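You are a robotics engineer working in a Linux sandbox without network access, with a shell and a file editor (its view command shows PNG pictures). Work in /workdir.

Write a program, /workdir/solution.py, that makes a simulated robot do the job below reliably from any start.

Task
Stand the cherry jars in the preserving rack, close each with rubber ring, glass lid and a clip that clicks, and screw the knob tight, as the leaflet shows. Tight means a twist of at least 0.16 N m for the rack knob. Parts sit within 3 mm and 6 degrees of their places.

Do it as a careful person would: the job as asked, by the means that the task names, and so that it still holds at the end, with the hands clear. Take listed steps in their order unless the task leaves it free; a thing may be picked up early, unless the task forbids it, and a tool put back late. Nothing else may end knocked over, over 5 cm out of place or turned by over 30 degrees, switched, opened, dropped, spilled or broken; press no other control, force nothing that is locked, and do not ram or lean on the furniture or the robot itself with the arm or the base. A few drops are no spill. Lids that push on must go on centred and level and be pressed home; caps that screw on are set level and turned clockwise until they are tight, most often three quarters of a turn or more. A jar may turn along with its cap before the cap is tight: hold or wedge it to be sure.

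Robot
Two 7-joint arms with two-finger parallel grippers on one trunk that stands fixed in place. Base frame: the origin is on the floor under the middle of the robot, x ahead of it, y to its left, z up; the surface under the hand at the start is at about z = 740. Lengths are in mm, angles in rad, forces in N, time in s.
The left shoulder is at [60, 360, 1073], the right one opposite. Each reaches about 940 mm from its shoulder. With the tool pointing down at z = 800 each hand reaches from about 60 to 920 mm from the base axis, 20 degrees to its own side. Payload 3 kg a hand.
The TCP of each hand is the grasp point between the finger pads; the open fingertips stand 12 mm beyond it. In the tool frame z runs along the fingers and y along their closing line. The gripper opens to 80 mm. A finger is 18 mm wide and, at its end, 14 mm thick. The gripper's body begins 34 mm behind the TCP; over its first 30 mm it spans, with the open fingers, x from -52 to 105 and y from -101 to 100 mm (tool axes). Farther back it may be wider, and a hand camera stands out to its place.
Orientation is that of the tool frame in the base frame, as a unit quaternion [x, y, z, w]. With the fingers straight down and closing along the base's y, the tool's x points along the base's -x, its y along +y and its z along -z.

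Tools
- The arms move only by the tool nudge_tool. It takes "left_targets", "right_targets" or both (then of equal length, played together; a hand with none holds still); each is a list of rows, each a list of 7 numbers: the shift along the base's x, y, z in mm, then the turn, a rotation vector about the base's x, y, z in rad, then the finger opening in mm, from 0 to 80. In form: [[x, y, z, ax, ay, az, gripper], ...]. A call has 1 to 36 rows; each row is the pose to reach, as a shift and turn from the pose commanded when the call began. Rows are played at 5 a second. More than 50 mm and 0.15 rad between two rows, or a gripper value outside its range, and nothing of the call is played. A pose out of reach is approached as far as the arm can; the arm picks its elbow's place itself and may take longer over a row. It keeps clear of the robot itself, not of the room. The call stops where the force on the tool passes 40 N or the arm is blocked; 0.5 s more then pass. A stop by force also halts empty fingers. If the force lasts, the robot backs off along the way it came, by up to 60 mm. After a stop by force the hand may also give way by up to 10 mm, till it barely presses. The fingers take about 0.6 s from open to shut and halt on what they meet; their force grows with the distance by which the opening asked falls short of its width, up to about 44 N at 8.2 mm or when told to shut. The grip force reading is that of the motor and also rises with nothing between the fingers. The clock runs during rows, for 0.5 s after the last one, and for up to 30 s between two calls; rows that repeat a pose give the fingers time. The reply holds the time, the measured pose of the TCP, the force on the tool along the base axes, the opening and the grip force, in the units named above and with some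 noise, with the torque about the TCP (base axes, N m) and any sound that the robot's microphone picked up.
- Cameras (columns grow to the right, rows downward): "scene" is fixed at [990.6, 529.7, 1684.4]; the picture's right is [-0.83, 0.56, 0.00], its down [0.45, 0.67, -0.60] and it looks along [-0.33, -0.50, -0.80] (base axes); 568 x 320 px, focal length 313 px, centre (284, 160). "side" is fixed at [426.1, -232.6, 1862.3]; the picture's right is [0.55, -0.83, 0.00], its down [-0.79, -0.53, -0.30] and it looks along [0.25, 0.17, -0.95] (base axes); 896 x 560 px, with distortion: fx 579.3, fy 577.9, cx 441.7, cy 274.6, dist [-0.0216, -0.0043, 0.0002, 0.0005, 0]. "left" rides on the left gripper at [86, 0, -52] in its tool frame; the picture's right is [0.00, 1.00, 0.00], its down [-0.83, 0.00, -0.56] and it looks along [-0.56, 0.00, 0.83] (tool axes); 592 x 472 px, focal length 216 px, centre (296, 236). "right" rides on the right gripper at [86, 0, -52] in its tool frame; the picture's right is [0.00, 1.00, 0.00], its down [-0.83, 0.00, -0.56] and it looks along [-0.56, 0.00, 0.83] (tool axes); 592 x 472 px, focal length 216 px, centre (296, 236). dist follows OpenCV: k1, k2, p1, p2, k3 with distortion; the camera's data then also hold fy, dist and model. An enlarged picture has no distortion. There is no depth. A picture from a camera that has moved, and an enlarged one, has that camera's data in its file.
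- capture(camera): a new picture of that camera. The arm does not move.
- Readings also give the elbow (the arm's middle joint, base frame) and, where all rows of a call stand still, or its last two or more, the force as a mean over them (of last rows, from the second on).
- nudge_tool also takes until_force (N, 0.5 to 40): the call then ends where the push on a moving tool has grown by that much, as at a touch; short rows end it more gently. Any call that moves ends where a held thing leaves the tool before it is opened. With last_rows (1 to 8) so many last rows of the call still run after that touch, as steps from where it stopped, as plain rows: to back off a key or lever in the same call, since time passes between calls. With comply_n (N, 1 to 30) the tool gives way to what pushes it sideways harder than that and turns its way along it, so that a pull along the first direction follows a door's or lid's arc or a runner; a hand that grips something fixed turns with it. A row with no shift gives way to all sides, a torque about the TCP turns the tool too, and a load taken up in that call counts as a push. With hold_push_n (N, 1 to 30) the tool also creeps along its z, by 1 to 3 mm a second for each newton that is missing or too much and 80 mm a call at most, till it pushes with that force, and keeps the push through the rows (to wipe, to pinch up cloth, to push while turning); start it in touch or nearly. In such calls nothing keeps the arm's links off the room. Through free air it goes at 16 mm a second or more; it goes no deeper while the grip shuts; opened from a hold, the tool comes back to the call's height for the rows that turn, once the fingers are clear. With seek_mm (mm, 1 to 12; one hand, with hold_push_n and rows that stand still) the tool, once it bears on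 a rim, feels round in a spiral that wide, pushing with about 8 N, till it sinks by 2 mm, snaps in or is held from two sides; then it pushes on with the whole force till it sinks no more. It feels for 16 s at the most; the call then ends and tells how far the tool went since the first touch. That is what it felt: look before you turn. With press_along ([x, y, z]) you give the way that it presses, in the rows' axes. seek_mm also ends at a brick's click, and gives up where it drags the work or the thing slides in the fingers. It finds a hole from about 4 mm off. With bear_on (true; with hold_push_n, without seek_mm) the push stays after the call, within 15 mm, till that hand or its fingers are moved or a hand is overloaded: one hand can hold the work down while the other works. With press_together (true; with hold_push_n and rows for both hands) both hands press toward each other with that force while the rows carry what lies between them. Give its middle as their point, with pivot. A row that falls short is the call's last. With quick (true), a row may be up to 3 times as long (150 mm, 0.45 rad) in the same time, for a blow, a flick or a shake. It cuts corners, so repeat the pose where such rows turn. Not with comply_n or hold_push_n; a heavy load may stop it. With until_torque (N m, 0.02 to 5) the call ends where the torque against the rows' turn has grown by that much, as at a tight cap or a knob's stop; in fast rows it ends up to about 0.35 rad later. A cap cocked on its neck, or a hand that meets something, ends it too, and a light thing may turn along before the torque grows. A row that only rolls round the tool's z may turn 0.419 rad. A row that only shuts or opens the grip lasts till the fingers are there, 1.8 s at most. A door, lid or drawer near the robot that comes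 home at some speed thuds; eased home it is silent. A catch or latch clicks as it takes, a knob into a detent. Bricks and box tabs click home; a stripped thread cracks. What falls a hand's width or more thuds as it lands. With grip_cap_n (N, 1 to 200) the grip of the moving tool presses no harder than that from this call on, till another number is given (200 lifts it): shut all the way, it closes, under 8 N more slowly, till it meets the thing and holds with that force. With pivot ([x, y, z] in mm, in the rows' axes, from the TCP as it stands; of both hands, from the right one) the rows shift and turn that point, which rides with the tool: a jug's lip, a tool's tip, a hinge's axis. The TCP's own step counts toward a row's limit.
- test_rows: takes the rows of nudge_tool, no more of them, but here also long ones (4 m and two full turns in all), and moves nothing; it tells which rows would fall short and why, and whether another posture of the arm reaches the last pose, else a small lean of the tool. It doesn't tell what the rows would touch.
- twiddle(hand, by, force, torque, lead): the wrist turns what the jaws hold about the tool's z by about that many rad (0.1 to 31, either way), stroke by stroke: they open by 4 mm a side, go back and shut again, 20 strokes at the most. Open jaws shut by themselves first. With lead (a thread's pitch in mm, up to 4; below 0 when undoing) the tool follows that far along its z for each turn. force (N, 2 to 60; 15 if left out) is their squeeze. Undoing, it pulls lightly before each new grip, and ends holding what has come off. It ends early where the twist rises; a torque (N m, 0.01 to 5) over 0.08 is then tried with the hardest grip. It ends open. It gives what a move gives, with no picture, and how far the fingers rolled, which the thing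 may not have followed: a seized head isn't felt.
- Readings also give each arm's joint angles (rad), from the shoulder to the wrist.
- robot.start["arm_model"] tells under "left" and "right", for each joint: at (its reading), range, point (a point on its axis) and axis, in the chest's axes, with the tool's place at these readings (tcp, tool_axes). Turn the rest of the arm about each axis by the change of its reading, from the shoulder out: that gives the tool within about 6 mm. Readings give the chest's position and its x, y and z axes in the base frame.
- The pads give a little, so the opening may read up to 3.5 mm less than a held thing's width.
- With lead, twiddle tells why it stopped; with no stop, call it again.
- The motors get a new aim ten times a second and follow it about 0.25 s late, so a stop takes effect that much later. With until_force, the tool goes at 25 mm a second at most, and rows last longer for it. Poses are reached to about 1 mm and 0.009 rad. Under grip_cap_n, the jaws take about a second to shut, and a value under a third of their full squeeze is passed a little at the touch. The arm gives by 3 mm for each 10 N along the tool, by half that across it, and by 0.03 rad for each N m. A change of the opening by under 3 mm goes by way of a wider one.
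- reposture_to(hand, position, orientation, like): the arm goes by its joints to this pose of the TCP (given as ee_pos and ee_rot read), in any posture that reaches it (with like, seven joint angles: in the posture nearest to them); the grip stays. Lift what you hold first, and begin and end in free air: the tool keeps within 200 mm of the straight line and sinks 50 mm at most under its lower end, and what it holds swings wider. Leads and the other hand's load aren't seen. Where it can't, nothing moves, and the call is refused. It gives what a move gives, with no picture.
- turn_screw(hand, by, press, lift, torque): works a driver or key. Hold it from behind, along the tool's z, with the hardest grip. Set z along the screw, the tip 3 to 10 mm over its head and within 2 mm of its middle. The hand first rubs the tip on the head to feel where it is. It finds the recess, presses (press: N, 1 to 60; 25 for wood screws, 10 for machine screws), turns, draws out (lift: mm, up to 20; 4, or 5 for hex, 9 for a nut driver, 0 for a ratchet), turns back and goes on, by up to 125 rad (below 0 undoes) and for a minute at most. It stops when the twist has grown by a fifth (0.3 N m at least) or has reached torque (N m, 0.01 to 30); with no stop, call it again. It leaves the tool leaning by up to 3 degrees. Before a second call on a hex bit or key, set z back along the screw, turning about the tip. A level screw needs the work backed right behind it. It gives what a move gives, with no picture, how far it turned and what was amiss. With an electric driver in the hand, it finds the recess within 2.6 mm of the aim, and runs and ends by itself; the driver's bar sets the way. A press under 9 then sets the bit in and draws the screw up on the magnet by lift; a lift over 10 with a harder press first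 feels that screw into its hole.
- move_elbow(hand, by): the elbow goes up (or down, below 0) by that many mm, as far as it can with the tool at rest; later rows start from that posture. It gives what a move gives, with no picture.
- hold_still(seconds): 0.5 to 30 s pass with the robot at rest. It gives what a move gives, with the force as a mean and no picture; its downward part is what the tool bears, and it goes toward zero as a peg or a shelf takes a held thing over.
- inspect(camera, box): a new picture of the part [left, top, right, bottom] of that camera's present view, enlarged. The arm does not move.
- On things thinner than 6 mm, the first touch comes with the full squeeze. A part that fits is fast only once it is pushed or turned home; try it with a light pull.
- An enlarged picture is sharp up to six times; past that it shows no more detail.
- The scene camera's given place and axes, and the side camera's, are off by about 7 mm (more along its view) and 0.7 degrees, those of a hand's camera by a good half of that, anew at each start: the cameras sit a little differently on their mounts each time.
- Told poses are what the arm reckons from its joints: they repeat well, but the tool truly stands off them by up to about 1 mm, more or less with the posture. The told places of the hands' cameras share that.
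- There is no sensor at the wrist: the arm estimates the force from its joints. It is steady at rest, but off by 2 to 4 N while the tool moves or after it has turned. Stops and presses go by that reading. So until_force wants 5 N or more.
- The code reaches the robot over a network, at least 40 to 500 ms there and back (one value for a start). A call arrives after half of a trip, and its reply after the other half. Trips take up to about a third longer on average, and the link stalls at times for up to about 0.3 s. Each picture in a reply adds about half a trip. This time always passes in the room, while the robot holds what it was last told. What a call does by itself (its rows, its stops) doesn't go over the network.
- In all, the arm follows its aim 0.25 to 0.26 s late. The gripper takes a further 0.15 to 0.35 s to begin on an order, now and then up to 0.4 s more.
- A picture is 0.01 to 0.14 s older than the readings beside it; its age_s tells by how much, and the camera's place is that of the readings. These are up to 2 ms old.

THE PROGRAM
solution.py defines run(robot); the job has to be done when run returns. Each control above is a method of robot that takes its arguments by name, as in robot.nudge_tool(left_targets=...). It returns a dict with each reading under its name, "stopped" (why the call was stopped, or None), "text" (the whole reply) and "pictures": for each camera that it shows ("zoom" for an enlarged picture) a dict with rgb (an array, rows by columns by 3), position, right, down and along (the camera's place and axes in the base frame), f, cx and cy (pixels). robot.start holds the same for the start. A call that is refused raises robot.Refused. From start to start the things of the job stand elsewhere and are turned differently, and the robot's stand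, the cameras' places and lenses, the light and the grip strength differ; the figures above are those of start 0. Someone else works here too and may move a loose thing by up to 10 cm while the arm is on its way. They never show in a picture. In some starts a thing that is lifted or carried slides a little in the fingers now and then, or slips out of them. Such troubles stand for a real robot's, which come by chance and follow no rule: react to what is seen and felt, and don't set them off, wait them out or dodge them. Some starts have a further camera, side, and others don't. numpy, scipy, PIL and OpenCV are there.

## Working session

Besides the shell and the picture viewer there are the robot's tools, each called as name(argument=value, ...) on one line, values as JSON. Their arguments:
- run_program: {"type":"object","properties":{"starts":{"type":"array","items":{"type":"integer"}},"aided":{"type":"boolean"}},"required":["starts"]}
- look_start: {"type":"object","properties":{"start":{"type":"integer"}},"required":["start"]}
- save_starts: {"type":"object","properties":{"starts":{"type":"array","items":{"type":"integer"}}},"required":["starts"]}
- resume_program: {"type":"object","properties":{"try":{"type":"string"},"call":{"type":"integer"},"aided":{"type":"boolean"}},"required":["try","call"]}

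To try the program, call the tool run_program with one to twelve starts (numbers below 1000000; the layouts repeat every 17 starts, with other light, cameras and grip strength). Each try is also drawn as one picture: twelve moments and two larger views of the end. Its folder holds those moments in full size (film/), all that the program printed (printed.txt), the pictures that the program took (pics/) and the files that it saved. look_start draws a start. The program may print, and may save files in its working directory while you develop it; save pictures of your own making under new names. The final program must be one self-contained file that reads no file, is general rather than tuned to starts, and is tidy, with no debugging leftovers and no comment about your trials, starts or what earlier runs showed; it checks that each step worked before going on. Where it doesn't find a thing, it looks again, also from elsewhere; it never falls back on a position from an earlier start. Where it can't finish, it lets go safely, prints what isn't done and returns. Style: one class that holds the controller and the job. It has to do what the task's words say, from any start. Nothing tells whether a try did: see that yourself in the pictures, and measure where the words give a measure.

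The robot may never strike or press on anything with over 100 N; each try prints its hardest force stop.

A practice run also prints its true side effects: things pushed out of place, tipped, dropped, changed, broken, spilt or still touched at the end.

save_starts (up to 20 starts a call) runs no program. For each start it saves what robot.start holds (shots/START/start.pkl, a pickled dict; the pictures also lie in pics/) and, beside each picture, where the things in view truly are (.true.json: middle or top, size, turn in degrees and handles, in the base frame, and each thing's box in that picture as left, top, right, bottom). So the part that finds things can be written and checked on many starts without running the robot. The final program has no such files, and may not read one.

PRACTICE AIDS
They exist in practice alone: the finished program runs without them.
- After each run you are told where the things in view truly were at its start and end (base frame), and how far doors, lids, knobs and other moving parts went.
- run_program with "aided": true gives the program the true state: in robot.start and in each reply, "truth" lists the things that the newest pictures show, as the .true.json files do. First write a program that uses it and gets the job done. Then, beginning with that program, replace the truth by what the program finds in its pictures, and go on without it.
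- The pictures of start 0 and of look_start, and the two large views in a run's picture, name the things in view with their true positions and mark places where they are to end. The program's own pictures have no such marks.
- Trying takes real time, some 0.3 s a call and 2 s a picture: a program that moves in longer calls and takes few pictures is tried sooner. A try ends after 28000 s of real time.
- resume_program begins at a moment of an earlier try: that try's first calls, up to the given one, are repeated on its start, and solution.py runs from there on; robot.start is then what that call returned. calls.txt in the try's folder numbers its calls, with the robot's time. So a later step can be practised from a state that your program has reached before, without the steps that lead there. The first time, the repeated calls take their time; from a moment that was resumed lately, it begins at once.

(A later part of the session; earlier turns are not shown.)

```bash
cd /workdir/dev; sed -n 258,282p job.py; echo ......; sed -n 515,640p job.py; cat hooks.py
```

```text
            view = self.look(moved(self.seat_pose(kind, seat), circle(85 if kind == 'jar' else 38, 0)))
            hide_gripper(view)
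        else:
            view = self.look_at(below, place, 14)
        hide(view, hull_of(kind) * [1.05, 1.05, 1], view.tool @ self.load.place)
        spread = (9, 9, 0.5, 0, 0, 0.05) if kind == 'jar' else (9, 9, 2.5, 0, 0, 0)
        match, found = fit([view], OUTLINES['stud' if kind == 'knob' else below], place, spread)
        if match >= PARTS[below].match:
            self.rack = found @ inv(place) @ self.rack
        return match >= PARTS[below].match

    def find_fitted(self, kind, seat):
        """Lifts the empty hand off a seat and looks at the part there. Returns its pose, and whether that is its place."""
        part, place, yaw = PARTS[kind], self.seat_pose(kind, seat), yaw_of(self.aim[self.hand])
        expected = upright(*place[:3, 3], yaw + np.pi / 2)
        lean, turn = 0.16 * (kind in ('ring', 'lid')), {'clip': 0.15, 'knob': 0.4}.get(kind, 0)
        for height in (18, 45, 75):
            self.go(raised(self.hold_pose(kind, place, yaw), part.height - part.tips + height), guard=12)
            view = self.look_at(kind, place, 14)
            for over in (0, 6, 12):
                match, found = fit([view], OUTLINES[kind], raised(expected, over), (6, 6, 4, lean, lean, turn))
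                if match >= part.match + 0.08:
                    return found, apart(found, place) < 4.5 and found[2, 3] < place[2, 3] + 2.2 and tilt_of(found) < 0.06
        raise RuntimeError(f'the {kind} is not on its seat')

......
            if 'torque asked' in (self.reading['stopped'] or ''):
                return
        raise RuntimeError('the knob does not get tight')

    def free_hand(self):
        """Stands what the hand holds on the table, or else opens it, and lifts it clear."""
        if self.load and self.load.kind != 'rack' and self.grip(0) and self.width() > PARTS[self.load.kind].width - 5:
            self.rise()
            tool = self.find_spot(self.hand, self.load.kind, self.load.place, self.tool() @ self.load.place)
            if tool is not None:
                self.set_down(tool)
        self.load = None
        if self.opening[self.hand] == 0:
            self.grip(min(80, max(self.width() + 8, 30)))
        self.rise()

    # ------------------------------------------------------------------ the steps

    def bring_near(self, kind, places):
        """Moves one of these parts to where a hand that reaches its seat can take it, even beside a full rack."""
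        hands = [hand for hand in SIDES if any(self.fittings(hand, kind, seat) for seat in self.open_seats(kind))]
        self.fetch(kind, places, lambda place: least_effort(way for hand in hands for way in self.grasps(hand, kind, place, layers=FULL)))

    def gets_shut_in(self, kind, place):
        """Whether a part will be much harder to take once the rack is full."""
        now, then = (least_effort(way for hand in SIDES for way in self.grasps(hand, kind, place, True, layers))
                     for layers in (self.layers, FULL))
        return then > max(now + 25, 60)

    def deliver(self, kind, seat):
        """Fits the load and lets go of it. Tells whether it did, or else the part slipped out over its seat."""
        try:
            self.put_on(kind, seat)
        except RuntimeError:
            if self.width() > PARTS[kind].width - 5 or apart(self.tool(), self.seat_pose(kind, seat)) > 20:
                raise
            self.load = None
            self.grip(PARTS[kind].opening)
            return False
        if kind == 'knob':
            self.screw_tight()
        else:
            self.release()
        return True

    def install(self, kind, seat):
        """Puts the load on its seat and makes sure that it sits there; what lies askew is taken up and put on again."""
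        for _ in range(3):
            delivered = self.deliver(kind, seat)
            if delivered and kind == 'clip':      # its click has told
                return
            place, seated = self.find_fitted(kind, seat)
            if seated and (delivered or kind in ('jar', 'ring', 'lid')):
                return
            if delivered and kind == 'knob':
                break
            # The fingertips go down to the part's lower side, but stay above what lies under it.
            sunk = PARTS[kind].radius * abs(place[:3, 2] @ self.tool()[:3, 1])
            foot = max(place[2, 3] - sunk, self.seat_pose(kind, seat)[2, 3] + 2)
            self.grip(PARTS[kind].opening)
            self.take(kind, place, self.hold_pose(kind, upright(*place[:2, 3], foot), yaw_of(self.tool())))
        raise RuntimeError(f'the {kind} does not sit in its place')

    def advance(self, kind):
        """Fits one more part of a kind, or brings the rack or a part to where that can be done."""
        if not self.in_reach(self.rack, 0 if any(self.layers) else 6):
            suits = lambda rack: all(apart(rack, place) > 180 for place in self.board) and self.in_reach(rack, 12)
            return self.fetch('rack', [self.rack], lambda rack: 0 if suits(rack) else math.inf)
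        for later in () if any(self.layers) else ('jar', 'lid', 'clip', 'knob'):
            for place in self.loose[later]:
                if self.gets_shut_in(later, place):
                    return self.bring_near(later, [place])
        choice = self.plan(kind)
        if choice is None:
            return self.bring_near(kind, self.loose[kind])
        hand, place, grasp, seat = choice
        if self.pick(hand, kind, place, grasp):
            self.install(kind, seat)
            if kind == 'knob':
                self.tight = True
            else:
                self.layers[seat] += 1

    def clear_hands(self):
        """Leaves both hands empty and parked high beside the table's middle."""
        self.free_hand()
        for self.hand in sorted(SIDES, key=lambda hand: hand != self.hand):
            self.go(raised(self.aim[self.hand], max(0.0, min(100.0, 1150 - self.tool()[2, 3]))))
            self.park()

    def run(self):
        troubles, surveyed = [], False
        for _ in range(80):
            try:
                if not surveyed:
                    if self.table is None:
                        self.clear_hands()
                    self.free_hand()
                    self.survey(len(troubles))
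                    surveyed = True
                self.advance(STEPS[min(self.layers)])
            except (RuntimeError, self.robot.Refused) as error:
                self.setback(troubles, error)
                surveyed = False
            if self.tight or len(troubles) > 14:
                break
        for _ in range(3):
            try:
                self.clear_hands()
                break
            except (RuntimeError, self.robot.Refused) as error:
                self.setback(troubles, error)
        if not self.tight:
            left = ', '.join(f'{len(self.open_seats(kind))} x {kind}' for kind in STEPS if self.open_seats(kind))
            print('Not done:', left, *troubles[-1:], sep='\n')

    def setback(self, troubles, error):
        troubles.append(str(error))
        if self.goal is not None:
            self.failed.append(self.goal)
        self.goal = None


def run(robot):
    Canner(robot).run()


# ======================================================================= development hooks
import pickle, time, traceback
np.set_printoptions(suppress=True, precision=2, linewidth=250)
_LOG = open('log.txt', 'w'); _REC = []; _S = Record(n=0, pic=0, job=None, truth=None, last={})
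def _p(*a): print(*a, file=_LOG, flush=True)
def _f(m): return f"{m[:3, 3].round(1)} y{math.degrees(yaw_of(m)):.1f} t{math.degrees(tilt_of(m)):.1f}"
class _Robot:
    def __init__(s, r): s.r = r; s.start = r.start; s.Refused = r.Refused
    def __getattr__(s, name):
        def call(**kw):
            r = getattr(s.r, name)(**kw); _S.n += 1
            if r.get('truth'): _S.truth = r['truth']
            if name in ('capture', 'inspect'): _S.pic = _S.n
            else:
                h = _S.job.hand
                extra = [l for l in r['text'].split('\n') if not l.startswith(('left_', 'right_', 'chest', 't:', 'truth', 'stopped', 'stops so far', 'left joints allow', 'right joints allow')) and l]
                _p('   ', _S.n, name[:5], r['t'], h[0], r[h + '_ee_pos'], 'F', r[h + '_contact_force'], 'w', r[h + '_grip_width'], r[h + '_gripper_force'], 'J%.1f' % (r[h + '_joint angles'][0] - r[h + '_joint angles'][2]), r['stopped'] or '', *[e[:150] for e in extra])
            return r
        return call
_fit0, _look0 = fit, Canner.look
def _look(self, points=None):
    v = _look0(self, points); v.n = _S.pic; v.hand = self.hand; v.truth = _S.truth; _S.truth = None
    _REC.append(dict(what='look', n=v.n, hand=self.hand, f=v.f, centre=v.centre, tool=v.tool, camera=v.camera, opening=v.opening, wood=self.wood[self.hand], truth=v.truth, stack=list(_STACK),
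                     load=self.load and (self.load.kind, self.load.place.copy()), layers=list(self.layers), png=cv2.imencode('.jpg', v.rgb, [1, 97, cv2.IMWRITE_JPEG_SAMPLING_FACTOR, cv2.IMWRITE_JPEG_SAMPLING_FACTOR_444])[1].tobytes()))
    return v
Canner.look = _look
def fit(views, outline, place, spread, *a, **k):
    q, P = _fit0(views, outline, place, spread, *a, **k); d = inv(place) @ P
    _REC.append(dict(what='fit', n=[v.n for v in views], outline=outline.__name__, place=place.copy(), spread=spread, args=a, q=q, found=P.copy(), stack=list(_STACK), clear=[np.packbits(v.clear > .5) for v in views] and None))
    _p('  fit', _STACK[-1], outline.__name__, [v.n for v in views], f'q{q:.2f}', _f(P), 'd', d[:3, 3], np.degrees(turn_of(d)))
    return q, P
_STACK = []
def _wrap(name):
    f = getattr(Canner, name)
    def g(self, *a, **k):
        _STACK.append(name); _p(name, *[_f(x) if isinstance(x, np.ndarray) and x.shape == (4, 4) else x for x in a if isinstance(x, (str, int, np.ndarray))])
        try: r = f(self, *a, **k)
        finally: _STACK.pop()
        if name == 'survey':
            _p('  table', _f(self.table), 'leaflet', _f(self.leaflet), 'rack', _f(self.rack))
            for kind, l in self.loose.items(): _p('  ', kind, *map(_f, l))
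        if name == 'take' and EXTRA:
            _STACK.append('gripped'); self.look_at(self.load.kind, self.tool() @ self.load.place, 8); _STACK.pop()
        return r
    setattr(Canner, name, g)
EXTRA = False
for _n in ('calibrate', 'survey', 'pick', 'take', 'measure_load', 'set_down', 'fetch', 'find_seat', 'put_on', 'screw_tight', 'find_fitted', 'free_hand'): _wrap(_n)
_sb = Canner.setback
def _setback(self, t, e): _p('SETBACK', _S.n, e); print('setback', _S.n, str(e)[:110]); _sb(self, t, e)
Canner.setback = _setback
def run(robot):
    t = time.time(); _S.job = Canner(_Robot(robot))
    try: _S.job.run()
    except BaseException: _p('CRASH', traceback.format_exc()); print('CRASH'); raise
    finally:
        _p('END', _S.job.layers, _S.job.tight, 'calls', _S.n, 'sim', _S.job.reading['t'], 'real', round(time.time() - t)); pickle.dump(_REC, open('rec.pkl', 'wb'))
```

```bash
cd /workdir/dev; cat rec.py s2.py mont.py; cat plan.py mkstate.py; ls /workdir /workdir/runs /workdir/runs/014_start50 | head -150
```

```text
# loads a run's record
import pickle, numpy as np, cv2
import core
from core import *
np.set_printoptions(suppress=True, precision=2, linewidth=220)
def load(run):
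    R=pickle.load(open(f'/workdir/runs/{run}/rec.pkl','rb'))
    return {r['n']:r for r in R if r['what']=='look'},[r for r in R if r['what']=='fit']
def view(r,gripper=True):
    rgb=cv2.imdecode(np.frombuffer(r['png'],np.uint8),1)
    v=Record(rgb=rgb,f=r['f'],centre=r['centre'],tool=r['tool'],camera=r['camera'],opening=r['opening'],clear=np.zeros(rgb.shape[:2],np.float32),n=r['n'])
    v.clear[4:-4,4:-4]=1; develop(v,r['wood'])
    if gripper: hide_gripper(v)
    return v
def draw(v,outline,P,im=None,col=(0,255,0),scale=1):
    if im is None:
        im=cv2.resize(v.rgb[...,::-1].copy(),None,fx=scale,fy=scale,interpolation=cv2.INTER_CUBIC)
        cv2.putText(im,str(v.n),(3,16),0,0.6,(0,255,255),2)
    e=outline(moved(inv(P),v.camera[:3,3]),v); px=project(v,e[:,:3],P)
    ok=sample(v.clear,px[None])[0]>0.99
    for p in px[ok]: cv2.circle(im,tuple(int(x) for x in np.round((p+0.5)*scale-0.5)),1,col,-1)
    return im
fm=lambda m: f"{m[:3, 3].round(1)} y{np.degrees(yaw_of(m)):.1f} t{np.degrees(tilt_of(m)):.1f}"
from rec import *; from mont import mont; import sys
ims=[]; cache={}
for a in sys.argv[2:]:
    run,n=a.split(':'); n=int(n)
    if run not in cache: cache={run:load(run.replace('/','_start'))}
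    L,F=cache[run]
    v=view(L[n]); f=[f for f in F if f['n']==[n]]
    im=draw(v,getattr(core,f[0]['outline']),f[0]['found']) if f and hasattr(core,f[0]['outline']) else draw(v,lambda e,v:np.zeros((1,6)),np.eye(4))
    cv2.putText(im,run,(3,36),0,0.6,(0,255,255),2); ims.append(im)
mont(ims,'m.png',int(sys.argv[1]),min(592,1500//int(sys.argv[1])))
import sys, cv2, numpy as np
def mont(files, out, cols=2, w=592):
    ims=[]
    for f in files:
        im=cv2.imread(f) if isinstance(f,str) else f
        im=cv2.resize(im,(w,int(round(im.shape[0]*w/im.shape[1]))),interpolation=cv2.INTER_AREA if w<im.shape[1] else cv2.INTER_CUBIC)
        if isinstance(f,str): cv2.putText(im,f.split('/')[-1][:-4],(3,14),0,0.5,(0,255,255),1)
        ims.append(im)
    h=max(i.shape[0] for i in ims)
    rows=(len(ims)+cols-1)//cols
    M=np.zeros((rows*h,cols*w,3),np.uint8)
    for k,im in enumerate(ims): M[k//cols*h:k//cols*h+im.shape[0],k%cols*w:k%cols*w+w]=im
    cv2.imwrite(out,M)
if __name__=='__main__':
    mont(sys.argv[4:],sys.argv[1],int(sys.argv[2]),int(sys.argv[3]))
# planner on stored states, with a map
import pickle, sys, time, os, numpy as np
from core import *
f=lambda m: f"({m[0,3]:.0f},{m[1,3]:.0f} y{np.degrees(yaw_of(m)):.0f} t{np.degrees(tilt_of(m)):.0f})"
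def job(s):
    J=Canner(Record(start=pickle.load(open('/workdir/shots/0/start.pkl','rb')))); J.hand='left'
    J.__dict__.update(pickle.load(open(f'state/{s}.pkl','rb'))); return J
def chart(J):
    im=np.full((560,900,3),255,np.uint8); P=lambda p:(int((750-p[1])*0.6),int((1130-p[0])*0.6))
    cv2.polylines(im,[np.array([P(p) for p in moved(J.table,[(-359,-649,0),(359,-649,0),(359,649,0),(-359,649,0)])])],True,(0,0,0))
    cv2.line(im,*[P(p) for p in moved(J.leaflet,[(0,-216,0),(0,216,0)])],(0,0,0),3)
    for x,y,r,z in J.pillars(): cv2.circle(im,P((x,y)),int(r*.6),(0,0,int(min(255,(z-740)*3))),1)
    for k,l in J.loose.items():
        for p in l: cv2.putText(im,k,P(p[:2,3]),0,0.4,(255,0,0))
    return im
def dry(J):
    log=[]
    def pick(hand,kind,place,grasp,any_way=False):
        J.hand=hand; J.tool=lambda h=None: grasp
        J.load=Record(kind=kind,place=inv(grasp)@place)
        e=J.effort(hand,grasp,PARTS[kind].opening,J.pillars(place) if kind!='ring' else J.pillars(place)[:0])
        if kind!='rack': J.loose[kind]=[o for o in J.loose[kind] if o is not place]
        log.append(f'{hand[0]}{kind[0]}'+(f'<{e:.0f}>' if e>45 else '')); J.g=grasp; return True
    def set_down(tool):
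        P=tool@J.load.place; log[-1]+=f'[{J.load.kind} {f(J.g)}->{f(tool)}]'; J.load=None; return upright(*P[:2,3],TABLE,yaw_of(P))
    def install(k,seat):
        e=J.fittings(J.hand,k,seat)[0][0]; log[-1]+=str(seat)+(f'({e:.0f})' if e>55 else ''); J.load=None
    J.pick=pick; J.set_down=set_down; J.install=install
    try:
        for _ in range(40):
            if J.tight: break
            J.advance(STEPS[min(J.layers)])
    except RuntimeError as e: log.append('FAIL '+str(e))
    return log
if __name__=='__main__':
  for s in sys.argv[1:]:
    t=time.time(); print(s,' '.join(dry(job(s))),round(time.time()-t,1))
# stores the first survey of a run's log as a planner state
import re, sys, pickle
from core import *
def poses(l): return [upright(*map(float,a.split()),math.radians(float(y))) for a,y in re.findall(r'\[([^\]]+)\] y(\S+)',l)]
for a in sys.argv[1:]:
    run,s=a.split('/'); L=open(f'../runs/{run}_start{s}/log.txt').read().split('\n'); i=[k for k,l in enumerate(L) if l.startswith('  table')][0]
    t,lf,r=poses(L[i]); loose={l.split()[0]:poses(l) for l in L[i+1:i+6]}
    on=loose['ring']; along=np.linalg.svd([p[:2,3]-on[0][:2,3] for p in on])[2][0]
    pickle.dump(dict(table=t,leaflet=lf,rack=r,loose=loose,board=[upright(*p[:3,3],math.atan2(-along[0],along[1])) for p in on]),open(f'state/{int(s)%17}.pkl','wb'))
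/workdir:
dev
pics
runs
shots
solution.py
start0

/workdir/runs:
002_start0
003_start0
004_start0
005_start0
006_start0
007_start0
008_start0
009_start1
009_start10
009_start13
009_start14
009_start15
009_start16
009_start2
009_start3
009_start5
009_start6
009_start8
009_start9
010_start3
011_start1
011_start11
011_start13
011_start14
011_start16
011_start17
011_start2
011_start9
012_start34
012_start35
012_start36
012_start37
012_start38
012_start39
012_start40
012_start41
012_start42
012_start43
012_start44
012_start46
013_start0
014_start45
014_start47
014_start48
014_start49
014_start50
014_start51
014_start52
014_start55
014_start57
014_start59
014_start60
014_start63

/workdir/runs/014_start50:
calls.txt
film
film.png
log.txt
pics
printed.txt
rec.pkl
solution.py
```

```bash
cd /workdir; awk -v a=335 -v b=372 '{if($2=="nudge"||$2=="twidd")n=$1; if(n>=a&&n<=b)print}' runs/014_start50/log.txt | grep -v "fit survey" | cut -c1-220; ls runs/014_start50/film; ls runs/014_start50/pics | tail -20; for s in 45 47 48 49 50 51 52 55 57 59 60 63; do echo $s $(grep -o ' J-\?[0-9.]*' runs/014_start$s/log.txt | tr -d 'J-' | sort -n | tail -1) $(tail -1 runs/014_start$s/log.txt); done
```

```text
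    337 nudge 804.5 l [623.0, -3.4, 889.8] F [-0.6, -0.5, -0.7] w 14.7 41.2 J0.3 
    338 nudge 805.9 l [623.2, -3.4, 881.6] F [0.5, 0.0, 1.1] w 14.7 40.7 J0.3 
    339 nudge 809.8 l [623.7, -3.4, 849.6] F [-4.3, 0.5, 2.3] w 14.7 40.3 J0.4  heard: snap
    340 nudge 811.7 l [623.6, -3.4, 849.6] F [-1.6, -0.5, -2.6] w 24.6 0.1 J0.4 
fetch clip
pick left clip [880.4 178.3 740. ] y59.2 t0.0 [878.6 179.4 786.1] y-30.8 t19.5
    341 nudge 813.4 l [624.0, -3.2, 926.3] F [0.2, -0.8, -1.2] w 27.7 0.0 J0.3 
    342 nudge 816.0 l [879.0, 179.8, 928.5] F [0.9, 0.3, -2.4] w 27.7 0.0 J-0.2 
    343 nudge 821.8 l [878.8, 179.6, 809.6] F [-0.5, 1.7, 0.5] w 27.7 0.1 J-0.1 
  fit pick clip_outline [344] q0.58 [879.3 177.4 740.3] y58.7 t0.0 d [-1.34  0.45  0.29] [-0.    0.   -0.47]
take clip [879.3 177.4 740.3] y58.7 t0.0 [877.6 178.5 786.4] y-31.3 t19.5
    345 nudge 824.5 l [877.2, 178.7, 809.7] F [-1.3, 1.3, -0.6] w 27.7 0.1 J-0.1 
    346 nudge 825.7 l [877.9, 178.1, 799.8] F [-2.3, 0.7, -1.0] w 27.7 0.1 J-0.1 
    347 nudge 828.7 l [877.5, 178.3, 786.6] F [1.9, 0.4, 1.3] w 27.7 0.3 J-0.1 
    348 nudge 830.4 l [877.6, 178.3, 787.0] F [0.1, -1.3, 2.7] w 14.6 41.5 J-0.1 
set_down [796.9 212.6 786.7] y-10.0 t19.4
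    349 nudge 832.7 l [877.8, 178.2, 961.8] F [1.0, -1.1, 1.0] w 14.6 41.2 J-0.1 
    350 nudge 834.5 l [796.8, 212.7, 961.1] F [1.6, -2.2, 1.0] w 14.6 40.3 J0.0 
    351 nudge 840.2 l [796.8, 212.4, 847.5] F [-1.1, 0.5, -0.5] w 0.0 32.3 J0.1 stopped in row 3 (left hand): the held thing left the tool; the commanded pose is now the measured one heard: thud
SETBACK 351 the left hand did not get to its goal: stopped in row 3 (left hand): the held thing left the tool; the commanded pose is now the measured one
free_hand
    352 nudge 841.6 l [796.7, 212.5, 847.5] F [-1.0, 0.7, -0.5] w 0.0 31.8 J0.1 
    353 nudge 843.3 l [796.6, 212.5, 847.5] F [-0.8, 1.0, -0.5] w 30.0 0.1 J0.1 
    354 nudge 844.9 l [796.7, 212.1, 929.3] F [-0.6, 0.8, -0.6] w 30.0 0.2 J0.1 
survey 1
    355 nudge 848.1 l [506.6, 460.6, 1150.0] F [-2.2, 2.2, 1.4] w 30.0 0.1 J-0.1 
    357 nudge 850.8 l [647.0, 260.2, 1149.5] F [0.4, 0.6, -0.4] w 30.0 0.0 J-0.1 
    359 nudge 853.6 l [486.4, 70.2, 1150.0] F [-0.9, 1.3, 1.1] w 30.0 0.1 J-0.0 
    361 nudge 857.5 l [450.1, 560.5, 1150.0] F [0.1, 1.5, 0.8] w 30.0 0.1 J0.2 
    362 nudge 859.3 r [506.7, -398.7, 1150.1] F [-0.5, 1.1, -0.3] w 24.6 0.0 J0.1 
    364 nudge 862.1 r [646.7, -199.9, 1150.1] F [-0.9, 0.8, 1.3] w 24.6 0.1 J0.1 
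    366 nudge 864.9 r [486.4, -9.1, 1149.8] F [-0.1, 0.8, -0.2] w 24.6 0.0 J0.1 
  table [787.7 -48.3 740. ] y0.0 t0.0 leaflet [930. -48. 740.] y2.0 t0.0 rack [668.7 -48.3 740. ] y0.1 t0.0
   jar
   ring
   lid
   clip [818.  233.4 740. ] y76.2 t0.0
   knob [ 779.2 -438.   740. ] y-0.0 t0.0
pick left clip [818.  233.4 740. ] y76.2 t0.0 [818.  233.4 784.5] y-13.8 t0.0
    368 nudge 885.5 r [449.5, -560.5, 1150.1] F [-0.5, 0.7, 0.4] w 24.6 0.1 J0.3 
    369 nudge 889.4 l [818.3, 233.6, 927.1] F [-0.1, 1.8, 1.4] w 28.0 0.0 J0.2 
    370 nudge 895.1 l [818.0, 233.5, 808.0] F [1.0, -0.9, 0.1] w 28.0 0.1 J0.2 
  fit pick clip_outline [371] q0.28 [813.  239.7 738.6] y68.3 t0.0 d [ 4.92  6.4  -1.36] [ 0.    0.   -7.88]
SETBACK 371 the clip is not where it was seen
free_hand
    372 nudge 898.5 l [817.8, 233.4, 927.0] F [-0.1, -1.5, -1.9] w 28.0 0.0 J0.2 
survey 2
00_0s.png
01_37s.png
02_106s.png
03_172s.png
04_249s.png
05_348s.png
06_481s.png
07_667s.png
08_886s.png
09_1119s.png
10_1317s.png
11_1504s.png
601_right.json
601_right.png
603_right.json
603_right.png
605_right.json
605_right.png
607_right.json
607_right.png
609_right.json
609_right.png
611_right.json
611_right.png
615_left.json
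615_left.png
617_left.json
617_left.png
619_left.json
619_left.png
623_zoom.json
623_zoom.png
45 1.6 END [4, 4, 4, 4] True calls 432 sim 1123.0 real 1856
47 1.1 END [4, 4, 4, 4] True calls 384 sim 1034.4 real 1717
48 1.9 END [4, 4, 4, 4] True calls 394 sim 1033.4 real 1684
49 2.3 END [4, 4, 4, 4] True calls 375 sim 973.0 real 1681
50 1.4 END [4, 4, 3, 4] False calls 570 sim 1504.1 real 2194
51 2.0 END [4, 4, 4, 4] True calls 587 sim 1434.9 real 2179
52 1.3 END [4, 4, 4, 4] True calls 465 sim 1377.1 real 2027
55 0.7 END [4, 4, 4, 4] True calls 376 sim 1117.6 real 1769
57 1.3 END [4, 4, 4, 4] True calls 404 sim 1053.5 real 1794
59 1.6 END [4, 4, 4, 4] True calls 418 sim 1092.1 real 1834
60 1.5 END [3, 2, 3, 3] False calls 460 sim 1147.3 real 1830
63 1.2 END [4, 4, 4, 4] True calls 369 sim 957.1 real 1621
```

View /workdir/runs/014_start50/film.png

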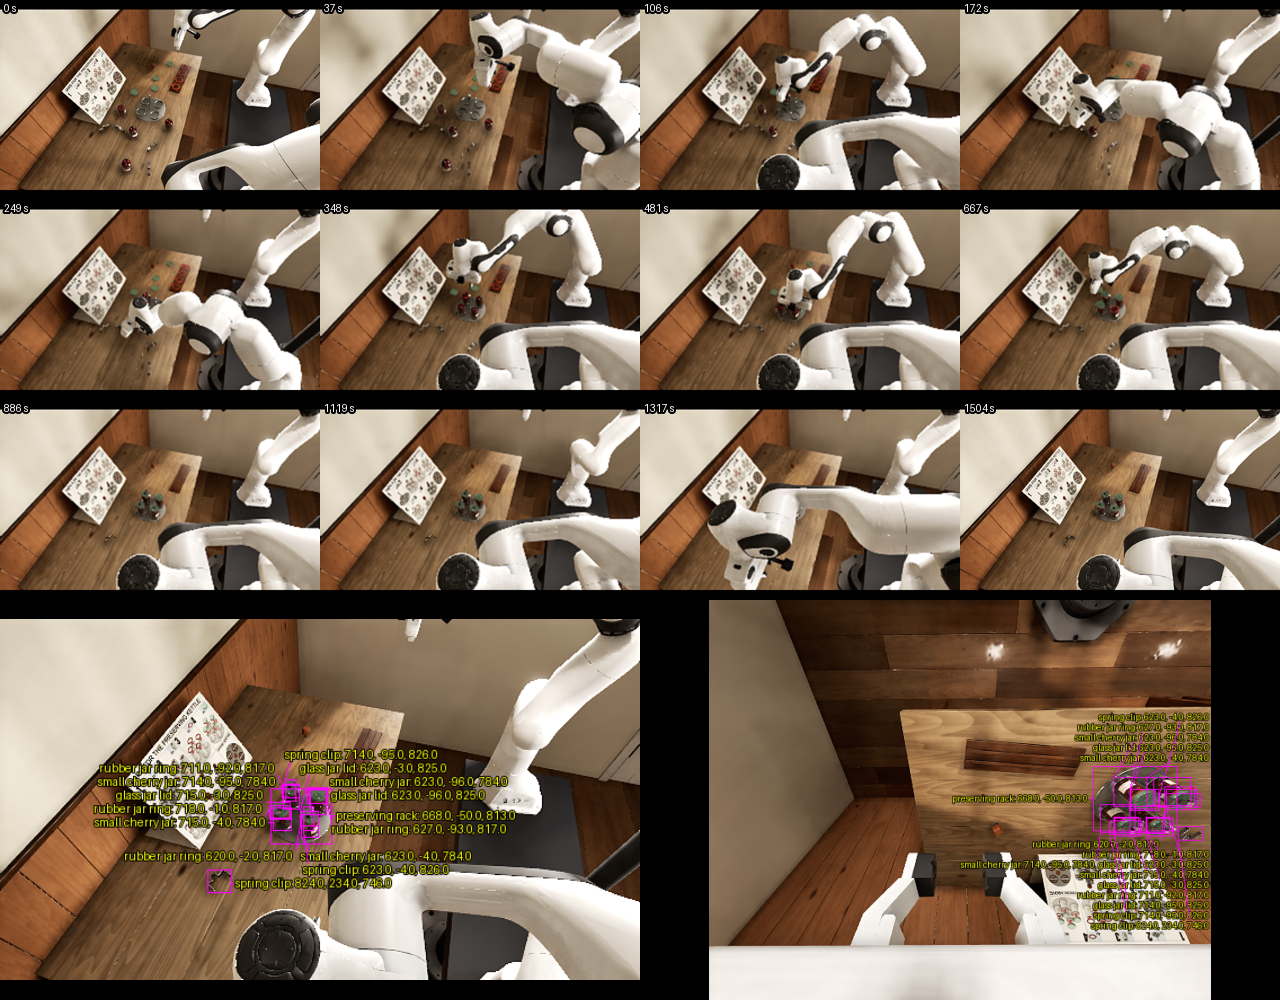

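```bash
cd /workdir/dev; python3 s2.py 2 014/50:371 014/50:344; grep -n "SETBACK" ../runs/014_start{45,51,52,55,57,59,60,63}/log.txt | cut -c1-200 | head -50
```

```text
../runs/014_start45/log.txt:305:SETBACK 198 the ring does not go onto its seat
../runs/014_start51/log.txt:252:SETBACK 154 the ring does not go onto its seat
../runs/014_start51/log.txt:415:SETBACK 247 the ring does not go onto its seat
../runs/014_start52/log.txt:427:SETBACK 289 the right hand did not get clear: stopped in row 7 (right hand): the held thing left the tool; the commanded pose is now the measured one
../runs/014_start55/log.txt:418:SETBACK 284 the left hand did not get to its goal: stopped in row 11 (left hand): the held thing left the tool; the commanded pose is now the measured one
../runs/014_start57/log.txt:297:SETBACK 192 the right hand did not get clear: stopped in row 7 (right hand): the held thing left the tool; the commanded pose is now the measured one
../runs/014_start57/log.txt:353:SETBACK 216 the right hand did not get clear: stopped in row 7 (right hand): the held thing left the tool; the commanded pose is now the measured one
../runs/014_start59/log.txt:206:SETBACK 123 the jar does not go onto its seat
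../runs/014_start60/log.txt:85:SETBACK 29 the lid is not where it was seen
../runs/014_start60/log.txt:462:SETBACK 281 no lid is where a hand can take it
../runs/014_start60/log.txt:503:SETBACK 295 no lid is where a hand can take it
../runs/014_start60/log.txt:543:SETBACK 308 no lid is where a hand can take it
../runs/014_start60/log.txt:583:SETBACK 321 no lid is where a hand can take it
../runs/014_start60/log.txt:624:SETBACK 334 no lid is where a hand can take it
../runs/014_start60/log.txt:667:SETBACK 349 no lid is where a hand can take it
../runs/014_start60/log.txt:708:SETBACK 363 no lid is where a hand can take it
../runs/014_start60/log.txt:749:SETBACK 376 no lid is where a hand can take it
../runs/014_start60/log.txt:789:SETBACK 389 no lid is where a hand can take it
../runs/014_start60/log.txt:830:SETBACK 402 no lid is where a hand can take it
../runs/014_start60/log.txt:870:SETBACK 415 no lid is where a hand can take it
../runs/014_start60/log.txt:911:SETBACK 429 no lid is where a hand can take it
../runs/014_start60/log.txt:952:SETBACK 442 no lid is where a hand can take it
../runs/014_start60/log.txt:992:SETBACK 455 no lid is where a hand can take it
../runs/014_start63/log.txt:287:SETBACK 184 the lid is not where it was seen
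```

View /workdir/dev/m.png

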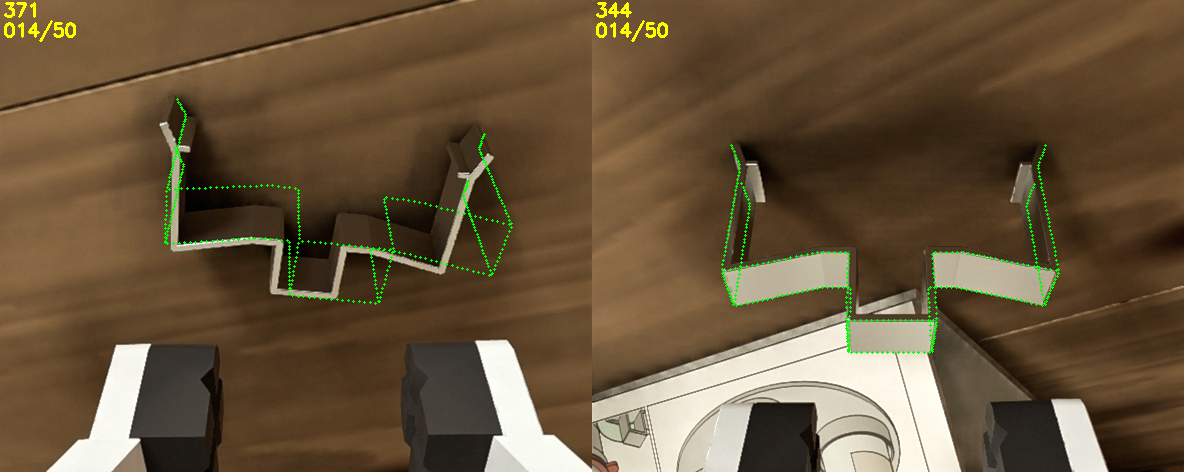

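```bash
cd /workdir; for f in runs/*/log.txt; do awk -v f=$f '{ if($1=="take"){k=$2; t=$0} if($0 ~ /left the tool/ && $2=="nudge"){print f, k, $1,$3,$4,$5,$6,$7, ($0 ~ /thud/ ? "thud":""), "| prev", p} if($2=="nudge") p=$1" "$3" "$5" "$6" "$7}' $f; done; grep -c "" runs/*/log.txt | wc -l
```

```text
runs/012_start40/log.txt clip 329 745.1 r [443.5, 106.4, 959.8] thud | prev 328 742.5 [443.9, 106.6, 784.9]
runs/012_start43/log.txt jar 106 255.8 l [869.2, 134.2, 795.9]  | prev 105 253.4 [869.3, 134.2, 796.1]
runs/014_start50/log.txt clip 351 840.2 l [796.8, 212.4, 847.5] thud | prev 350 834.5 [796.8, 212.7, 961.1]
runs/014_start52/log.txt lid 289 753.7 r [896.3, -364.4, 930.9]  | prev 288 750.5 [895.5, -365.1, 754.7]
runs/014_start55/log.txt clip 284 718.6 l [648.6, -24.5, 959.4] thud | prev 283 715.5 [687.0, 245.6, 960.3]
runs/014_start57/log.txt lid 192 430.0 r [470.5, -601.5, 928.9] thud | prev 191 427.7 [470.9, -601.2, 752.2]
runs/014_start57/log.txt lid 216 485.9 r [469.9, -595.1, 916.8]  | prev 215 483.9 [470.9, -595.7, 752.6]
51
```

```bash
cd /workdir; ex(){ awk -v a=$2 -v b=$3 '{if($2=="nudge"||$2=="twidd")n=$1; if(n>=a&&n<=b)print}' runs/014_start$1/log.txt | grep -v "fit survey" | cut -c1-170; }; ex 45 170 198; echo; ex 59 100 123
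```

```text
    170 nudge 394.4 r [623.5, -63.1, 927.1] F [0.9, -1.2, -1.7] w 53.9 12.5 J0.7 
    171 nudge 396.9 r [623.7, -63.5, 885.7] F [-0.1, -0.4, 0.8] w 53.9 12.8 J0.7 
measure_load
  fit measure_load ring_outline [172] q0.86 [623.9 -63.  876.5] y44.5 t6.6 d [0.36 0.14 2.3 ] [-0.67 -6.62  0.02]
find_seat ring 2
  fit find_seat jar_outline [173] q0.58 [623.6 -64.4 743.6] y12.2 t0.0 d [-0.25 -1.43 -0.41] [-0.  0. -0.]
    174 nudge 402.4 r [623.8, -64.7, 848.1] F [-0.1, 0.1, 0.8] w 53.8 12.8 J0.7 
    175 nudge 403.7 r [624.9, -64.1, 838.5] F [-0.6, 0.6, -0.5] w 53.8 12.4 J0.7 
    176 nudge 405.6 r [625.4, -64.2, 831.1] F [0.7, 0.2, 0.8] w 53.8 12.8 J0.7 stopped in row 6 (right hand): the force on the tool changed by as much as was asked; the c
    177 nudge 406.8 r [624.0, -65.0, 846.1] F [-0.6, 0.2, -0.3] w 53.8 13.0 J0.7 
    178 nudge 408.6 r [623.6, -65.1, 871.4] F [0.3, -0.7, -0.9] w 53.8 12.0 J0.7 
measure_load
  fit measure_load ring_outline [179] q0.86 [623.2 -65.1 862.4] y45.1 t0.3 d [ 0.01  0.01 -0.02] [-0.04  0.03 -0.01]
find_seat ring 2
  fit find_seat jar_outline [180] q0.59 [624.  -64.1 743.9] y12.2 t0.0 d [ 0.49  0.21 -0.08] [-0.  0. -0.]
    181 nudge 413.8 r [624.3, -64.4, 848.0] F [-0.2, 0.4, 1.7] w 53.8 12.8 J0.7 
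    182 nudge 415.0 r [625.6, -64.3, 838.9] F [0.4, -0.2, -1.2] w 53.8 12.7 J0.7 
    183 nudge 417.0 r [625.6, -64.1, 831.1] F [-0.6, -0.3, 0.5] w 53.8 12.7 J0.7 stopped in row 7 (right hand): the force on the tool changed by as much as was asked; the
    184 nudge 418.1 r [624.8, -64.2, 845.6] F [0.0, -0.5, 0.6] w 53.8 13.2 J0.7 
    185 nudge 420.9 r [624.5, -64.5, 895.9] F [-0.1, 0.4, -1.0] w 53.8 12.4 J0.7 
measure_load
  fit measure_load ring_outline [186] q0.86 [623.9 -64.6 886.7] y44.8 t0.1 d [-0.    0.    0.01] [-0.06  0.02  0.01]
find_seat ring 2
  fit find_seat jar_outline [187] q0.59 [623.9 -63.6 743.9] y12.2 t0.0 d [-0.03  0.51 -0.13] [-0.  0. -0.]
    188 nudge 427.3 r [624.6, -64.1, 848.4] F [-0.9, 0.4, 2.2] w 53.8 12.5 J0.6 
    189 nudge 428.5 r [624.4, -64.2, 838.5] F [0.2, -0.7, -0.3] w 53.8 12.5 J0.6 
    190 nudge 430.6 r [625.6, -63.1, 830.9] F [-0.4, -0.7, 0.1] w 53.8 12.9 J0.6 stopped in row 7 (right hand): the force on the tool changed by as much as was asked; the
    191 nudge 431.6 r [624.8, -63.8, 845.3] F [0.5, -0.2, -1.1] w 53.8 11.9 J0.6 
    192 nudge 433.8 r [624.2, -63.7, 878.9] F [0.2, 0.7, -1.6] w 53.8 12.5 J0.6 
measure_load
  fit measure_load ring_outline [193] q0.87 [623.6 -64.  869.9] y45.2 t0.3 d [-0.   -0.   -0.01] [-0.01  0.01  0.02]
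find_seat ring 2
  fit find_seat jar_outline [194] q0.60 [623.9 -63.6 743.7] y12.2 t0.0 d [-0.04 -0.01 -0.34] [-0.  0.  0.]
    195 nudge 439.3 r [624.2, -63.7, 847.9] F [-0.4, -0.8, 2.0] w 53.8 12.0 J0.6 
    196 nudge 440.5 r [624.5, -64.1, 838.6] F [-0.2, -0.4, -0.6] w 53.8 12.2 J0.6 
    197 nudge 442.4 r [625.4, -64.2, 831.0] F [-0.2, 1.3, 0.2] w 53.8 12.5 J0.6 stopped in row 6 (right hand): the force on the tool changed by as much as was asked; the 
    198 nudge 443.4 r [624.8, -64.2, 845.2] F [0.7, 0.7, 0.1] w 53.8 12.6 J0.6 
SETBACK 198 the ring does not go onto its seat
free_hand

    100 nudge 237.3 l [506.9, -130.4, 816.9] F [0.2, 1.1, -2.3] w 51.5 29.8 J0.9 
    101 nudge 239.2 l [507.1, -129.7, 810.5] F [0.2, 1.7, -4.0] w 51.5 29.8 J0.9 stopped in row 6 (left hand): the force on the tool changed by as much as was asked; the 
    102 nudge 240.3 l [506.8, -130.2, 824.6] F [0.1, -1.9, -4.2] w 51.5 29.1 J0.9 
    103 nudge 242.2 l [507.1, -130.3, 849.5] F [1.6, 0.1, -1.0] w 51.5 29.2 J0.9 
measure_load
  fit measure_load jar_outline [104] q0.58 [ 507.8 -130.8  794.9] y-58.4 t0.1 d [-0.07  0.01  0.01] [-0.02  0.06  0.07]
find_seat jar 1
  fit find_seat rack_outline [105] q0.60 [ 555.2 -173.4  739.9] y2.3 t0.0 d [ 0.01 -0.39 -0.07] [ 0.   -0.   -0.43]
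    106 nudge 247.4 l [507.0, -129.7, 825.9] F [-2.0, 1.6, -2.7] w 51.5 29.2 J0.9 
    107 nudge 248.6 l [507.3, -129.6, 816.6] F [2.5, -1.1, -2.1] w 51.5 29.6 J0.9 
    108 nudge 250.3 l [507.4, -129.0, 809.9] F [-1.8, -0.9, -2.1] w 51.5 29.3 J0.9 stopped in row 5 (left hand): the force on the tool changed by as much as was asked; th
    109 nudge 251.4 l [507.5, -129.6, 824.7] F [-2.4, -0.5, -1.9] w 51.5 29.2 J0.9 
    110 nudge 254.2 l [507.1, -130.5, 874.5] F [0.6, 0.4, -1.4] w 51.5 29.3 J0.9 
measure_load
  fit measure_load jar_outline [111] q0.58 [ 508.3 -130.7  819.7] y-58.7 t0.3 d [-0.03  0.07 -0.02] [0.05 0.03 0.01]
find_seat jar 1
  fit find_seat rack_outline [112] q0.61 [ 555.  -172.9  739.6] y1.7 t0.0 d [-0.15  0.55 -0.4 ] [-0.   -0.   -0.58]
    113 nudge 260.1 l [507.6, -129.2, 825.0] F [1.7, 0.3, -2.0] w 51.5 29.7 J0.8 
    114 nudge 261.3 l [507.7, -129.0, 816.3] F [-0.9, -0.8, -3.3] w 51.5 29.6 J0.8 
    115 nudge 263.1 l [507.5, -128.6, 807.9] F [-1.4, 3.8, -2.5] w 51.5 29.9 J0.8 stopped in row 6 (left hand): the force on the tool changed by as much as was asked; the
    116 nudge 264.2 l [507.5, -129.4, 822.8] F [-1.5, 0.1, -1.7] w 51.5 29.7 J0.8 
    117 nudge 266.4 l [508.3, -129.1, 856.6] F [0.6, -0.5, -4.0] w 51.5 29.6 J0.8 
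measure_load
  fit measure_load jar_outline [118] q0.58 [ 509.5 -129.4  802. ] y-58.4 t0.3 d [-0.06  0.01  0.03] [-0.01  0.03 -0.02]
find_seat jar 1
  fit find_seat rack_outline [119] q0.59 [ 555.  -173.4  739.9] y2.2 t0.0 d [-0.03 -0.45 -0.07] [ 0.  -0.   0.5]
    120 nudge 271.6 l [506.7, -130.3, 825.4] F [0.0, 0.2, -1.5] w 51.5 28.8 J0.8 
    121 nudge 273.0 l [508.0, -129.4, 816.6] F [0.5, 0.3, -3.1] w 51.5 29.8 J0.8 
    122 nudge 274.9 l [507.7, -129.1, 809.9] F [0.2, -1.0, -1.4] w 51.5 29.6 J0.8 stopped in row 6 (left hand): the force on the tool changed by as much as was asked; the
    123 nudge 276.0 l [507.9, -129.9, 824.3] F [1.9, -0.2, -1.9] w 51.5 29.6 J0.8 
SETBACK 123 the jar does not go onto its seat
free_hand
```

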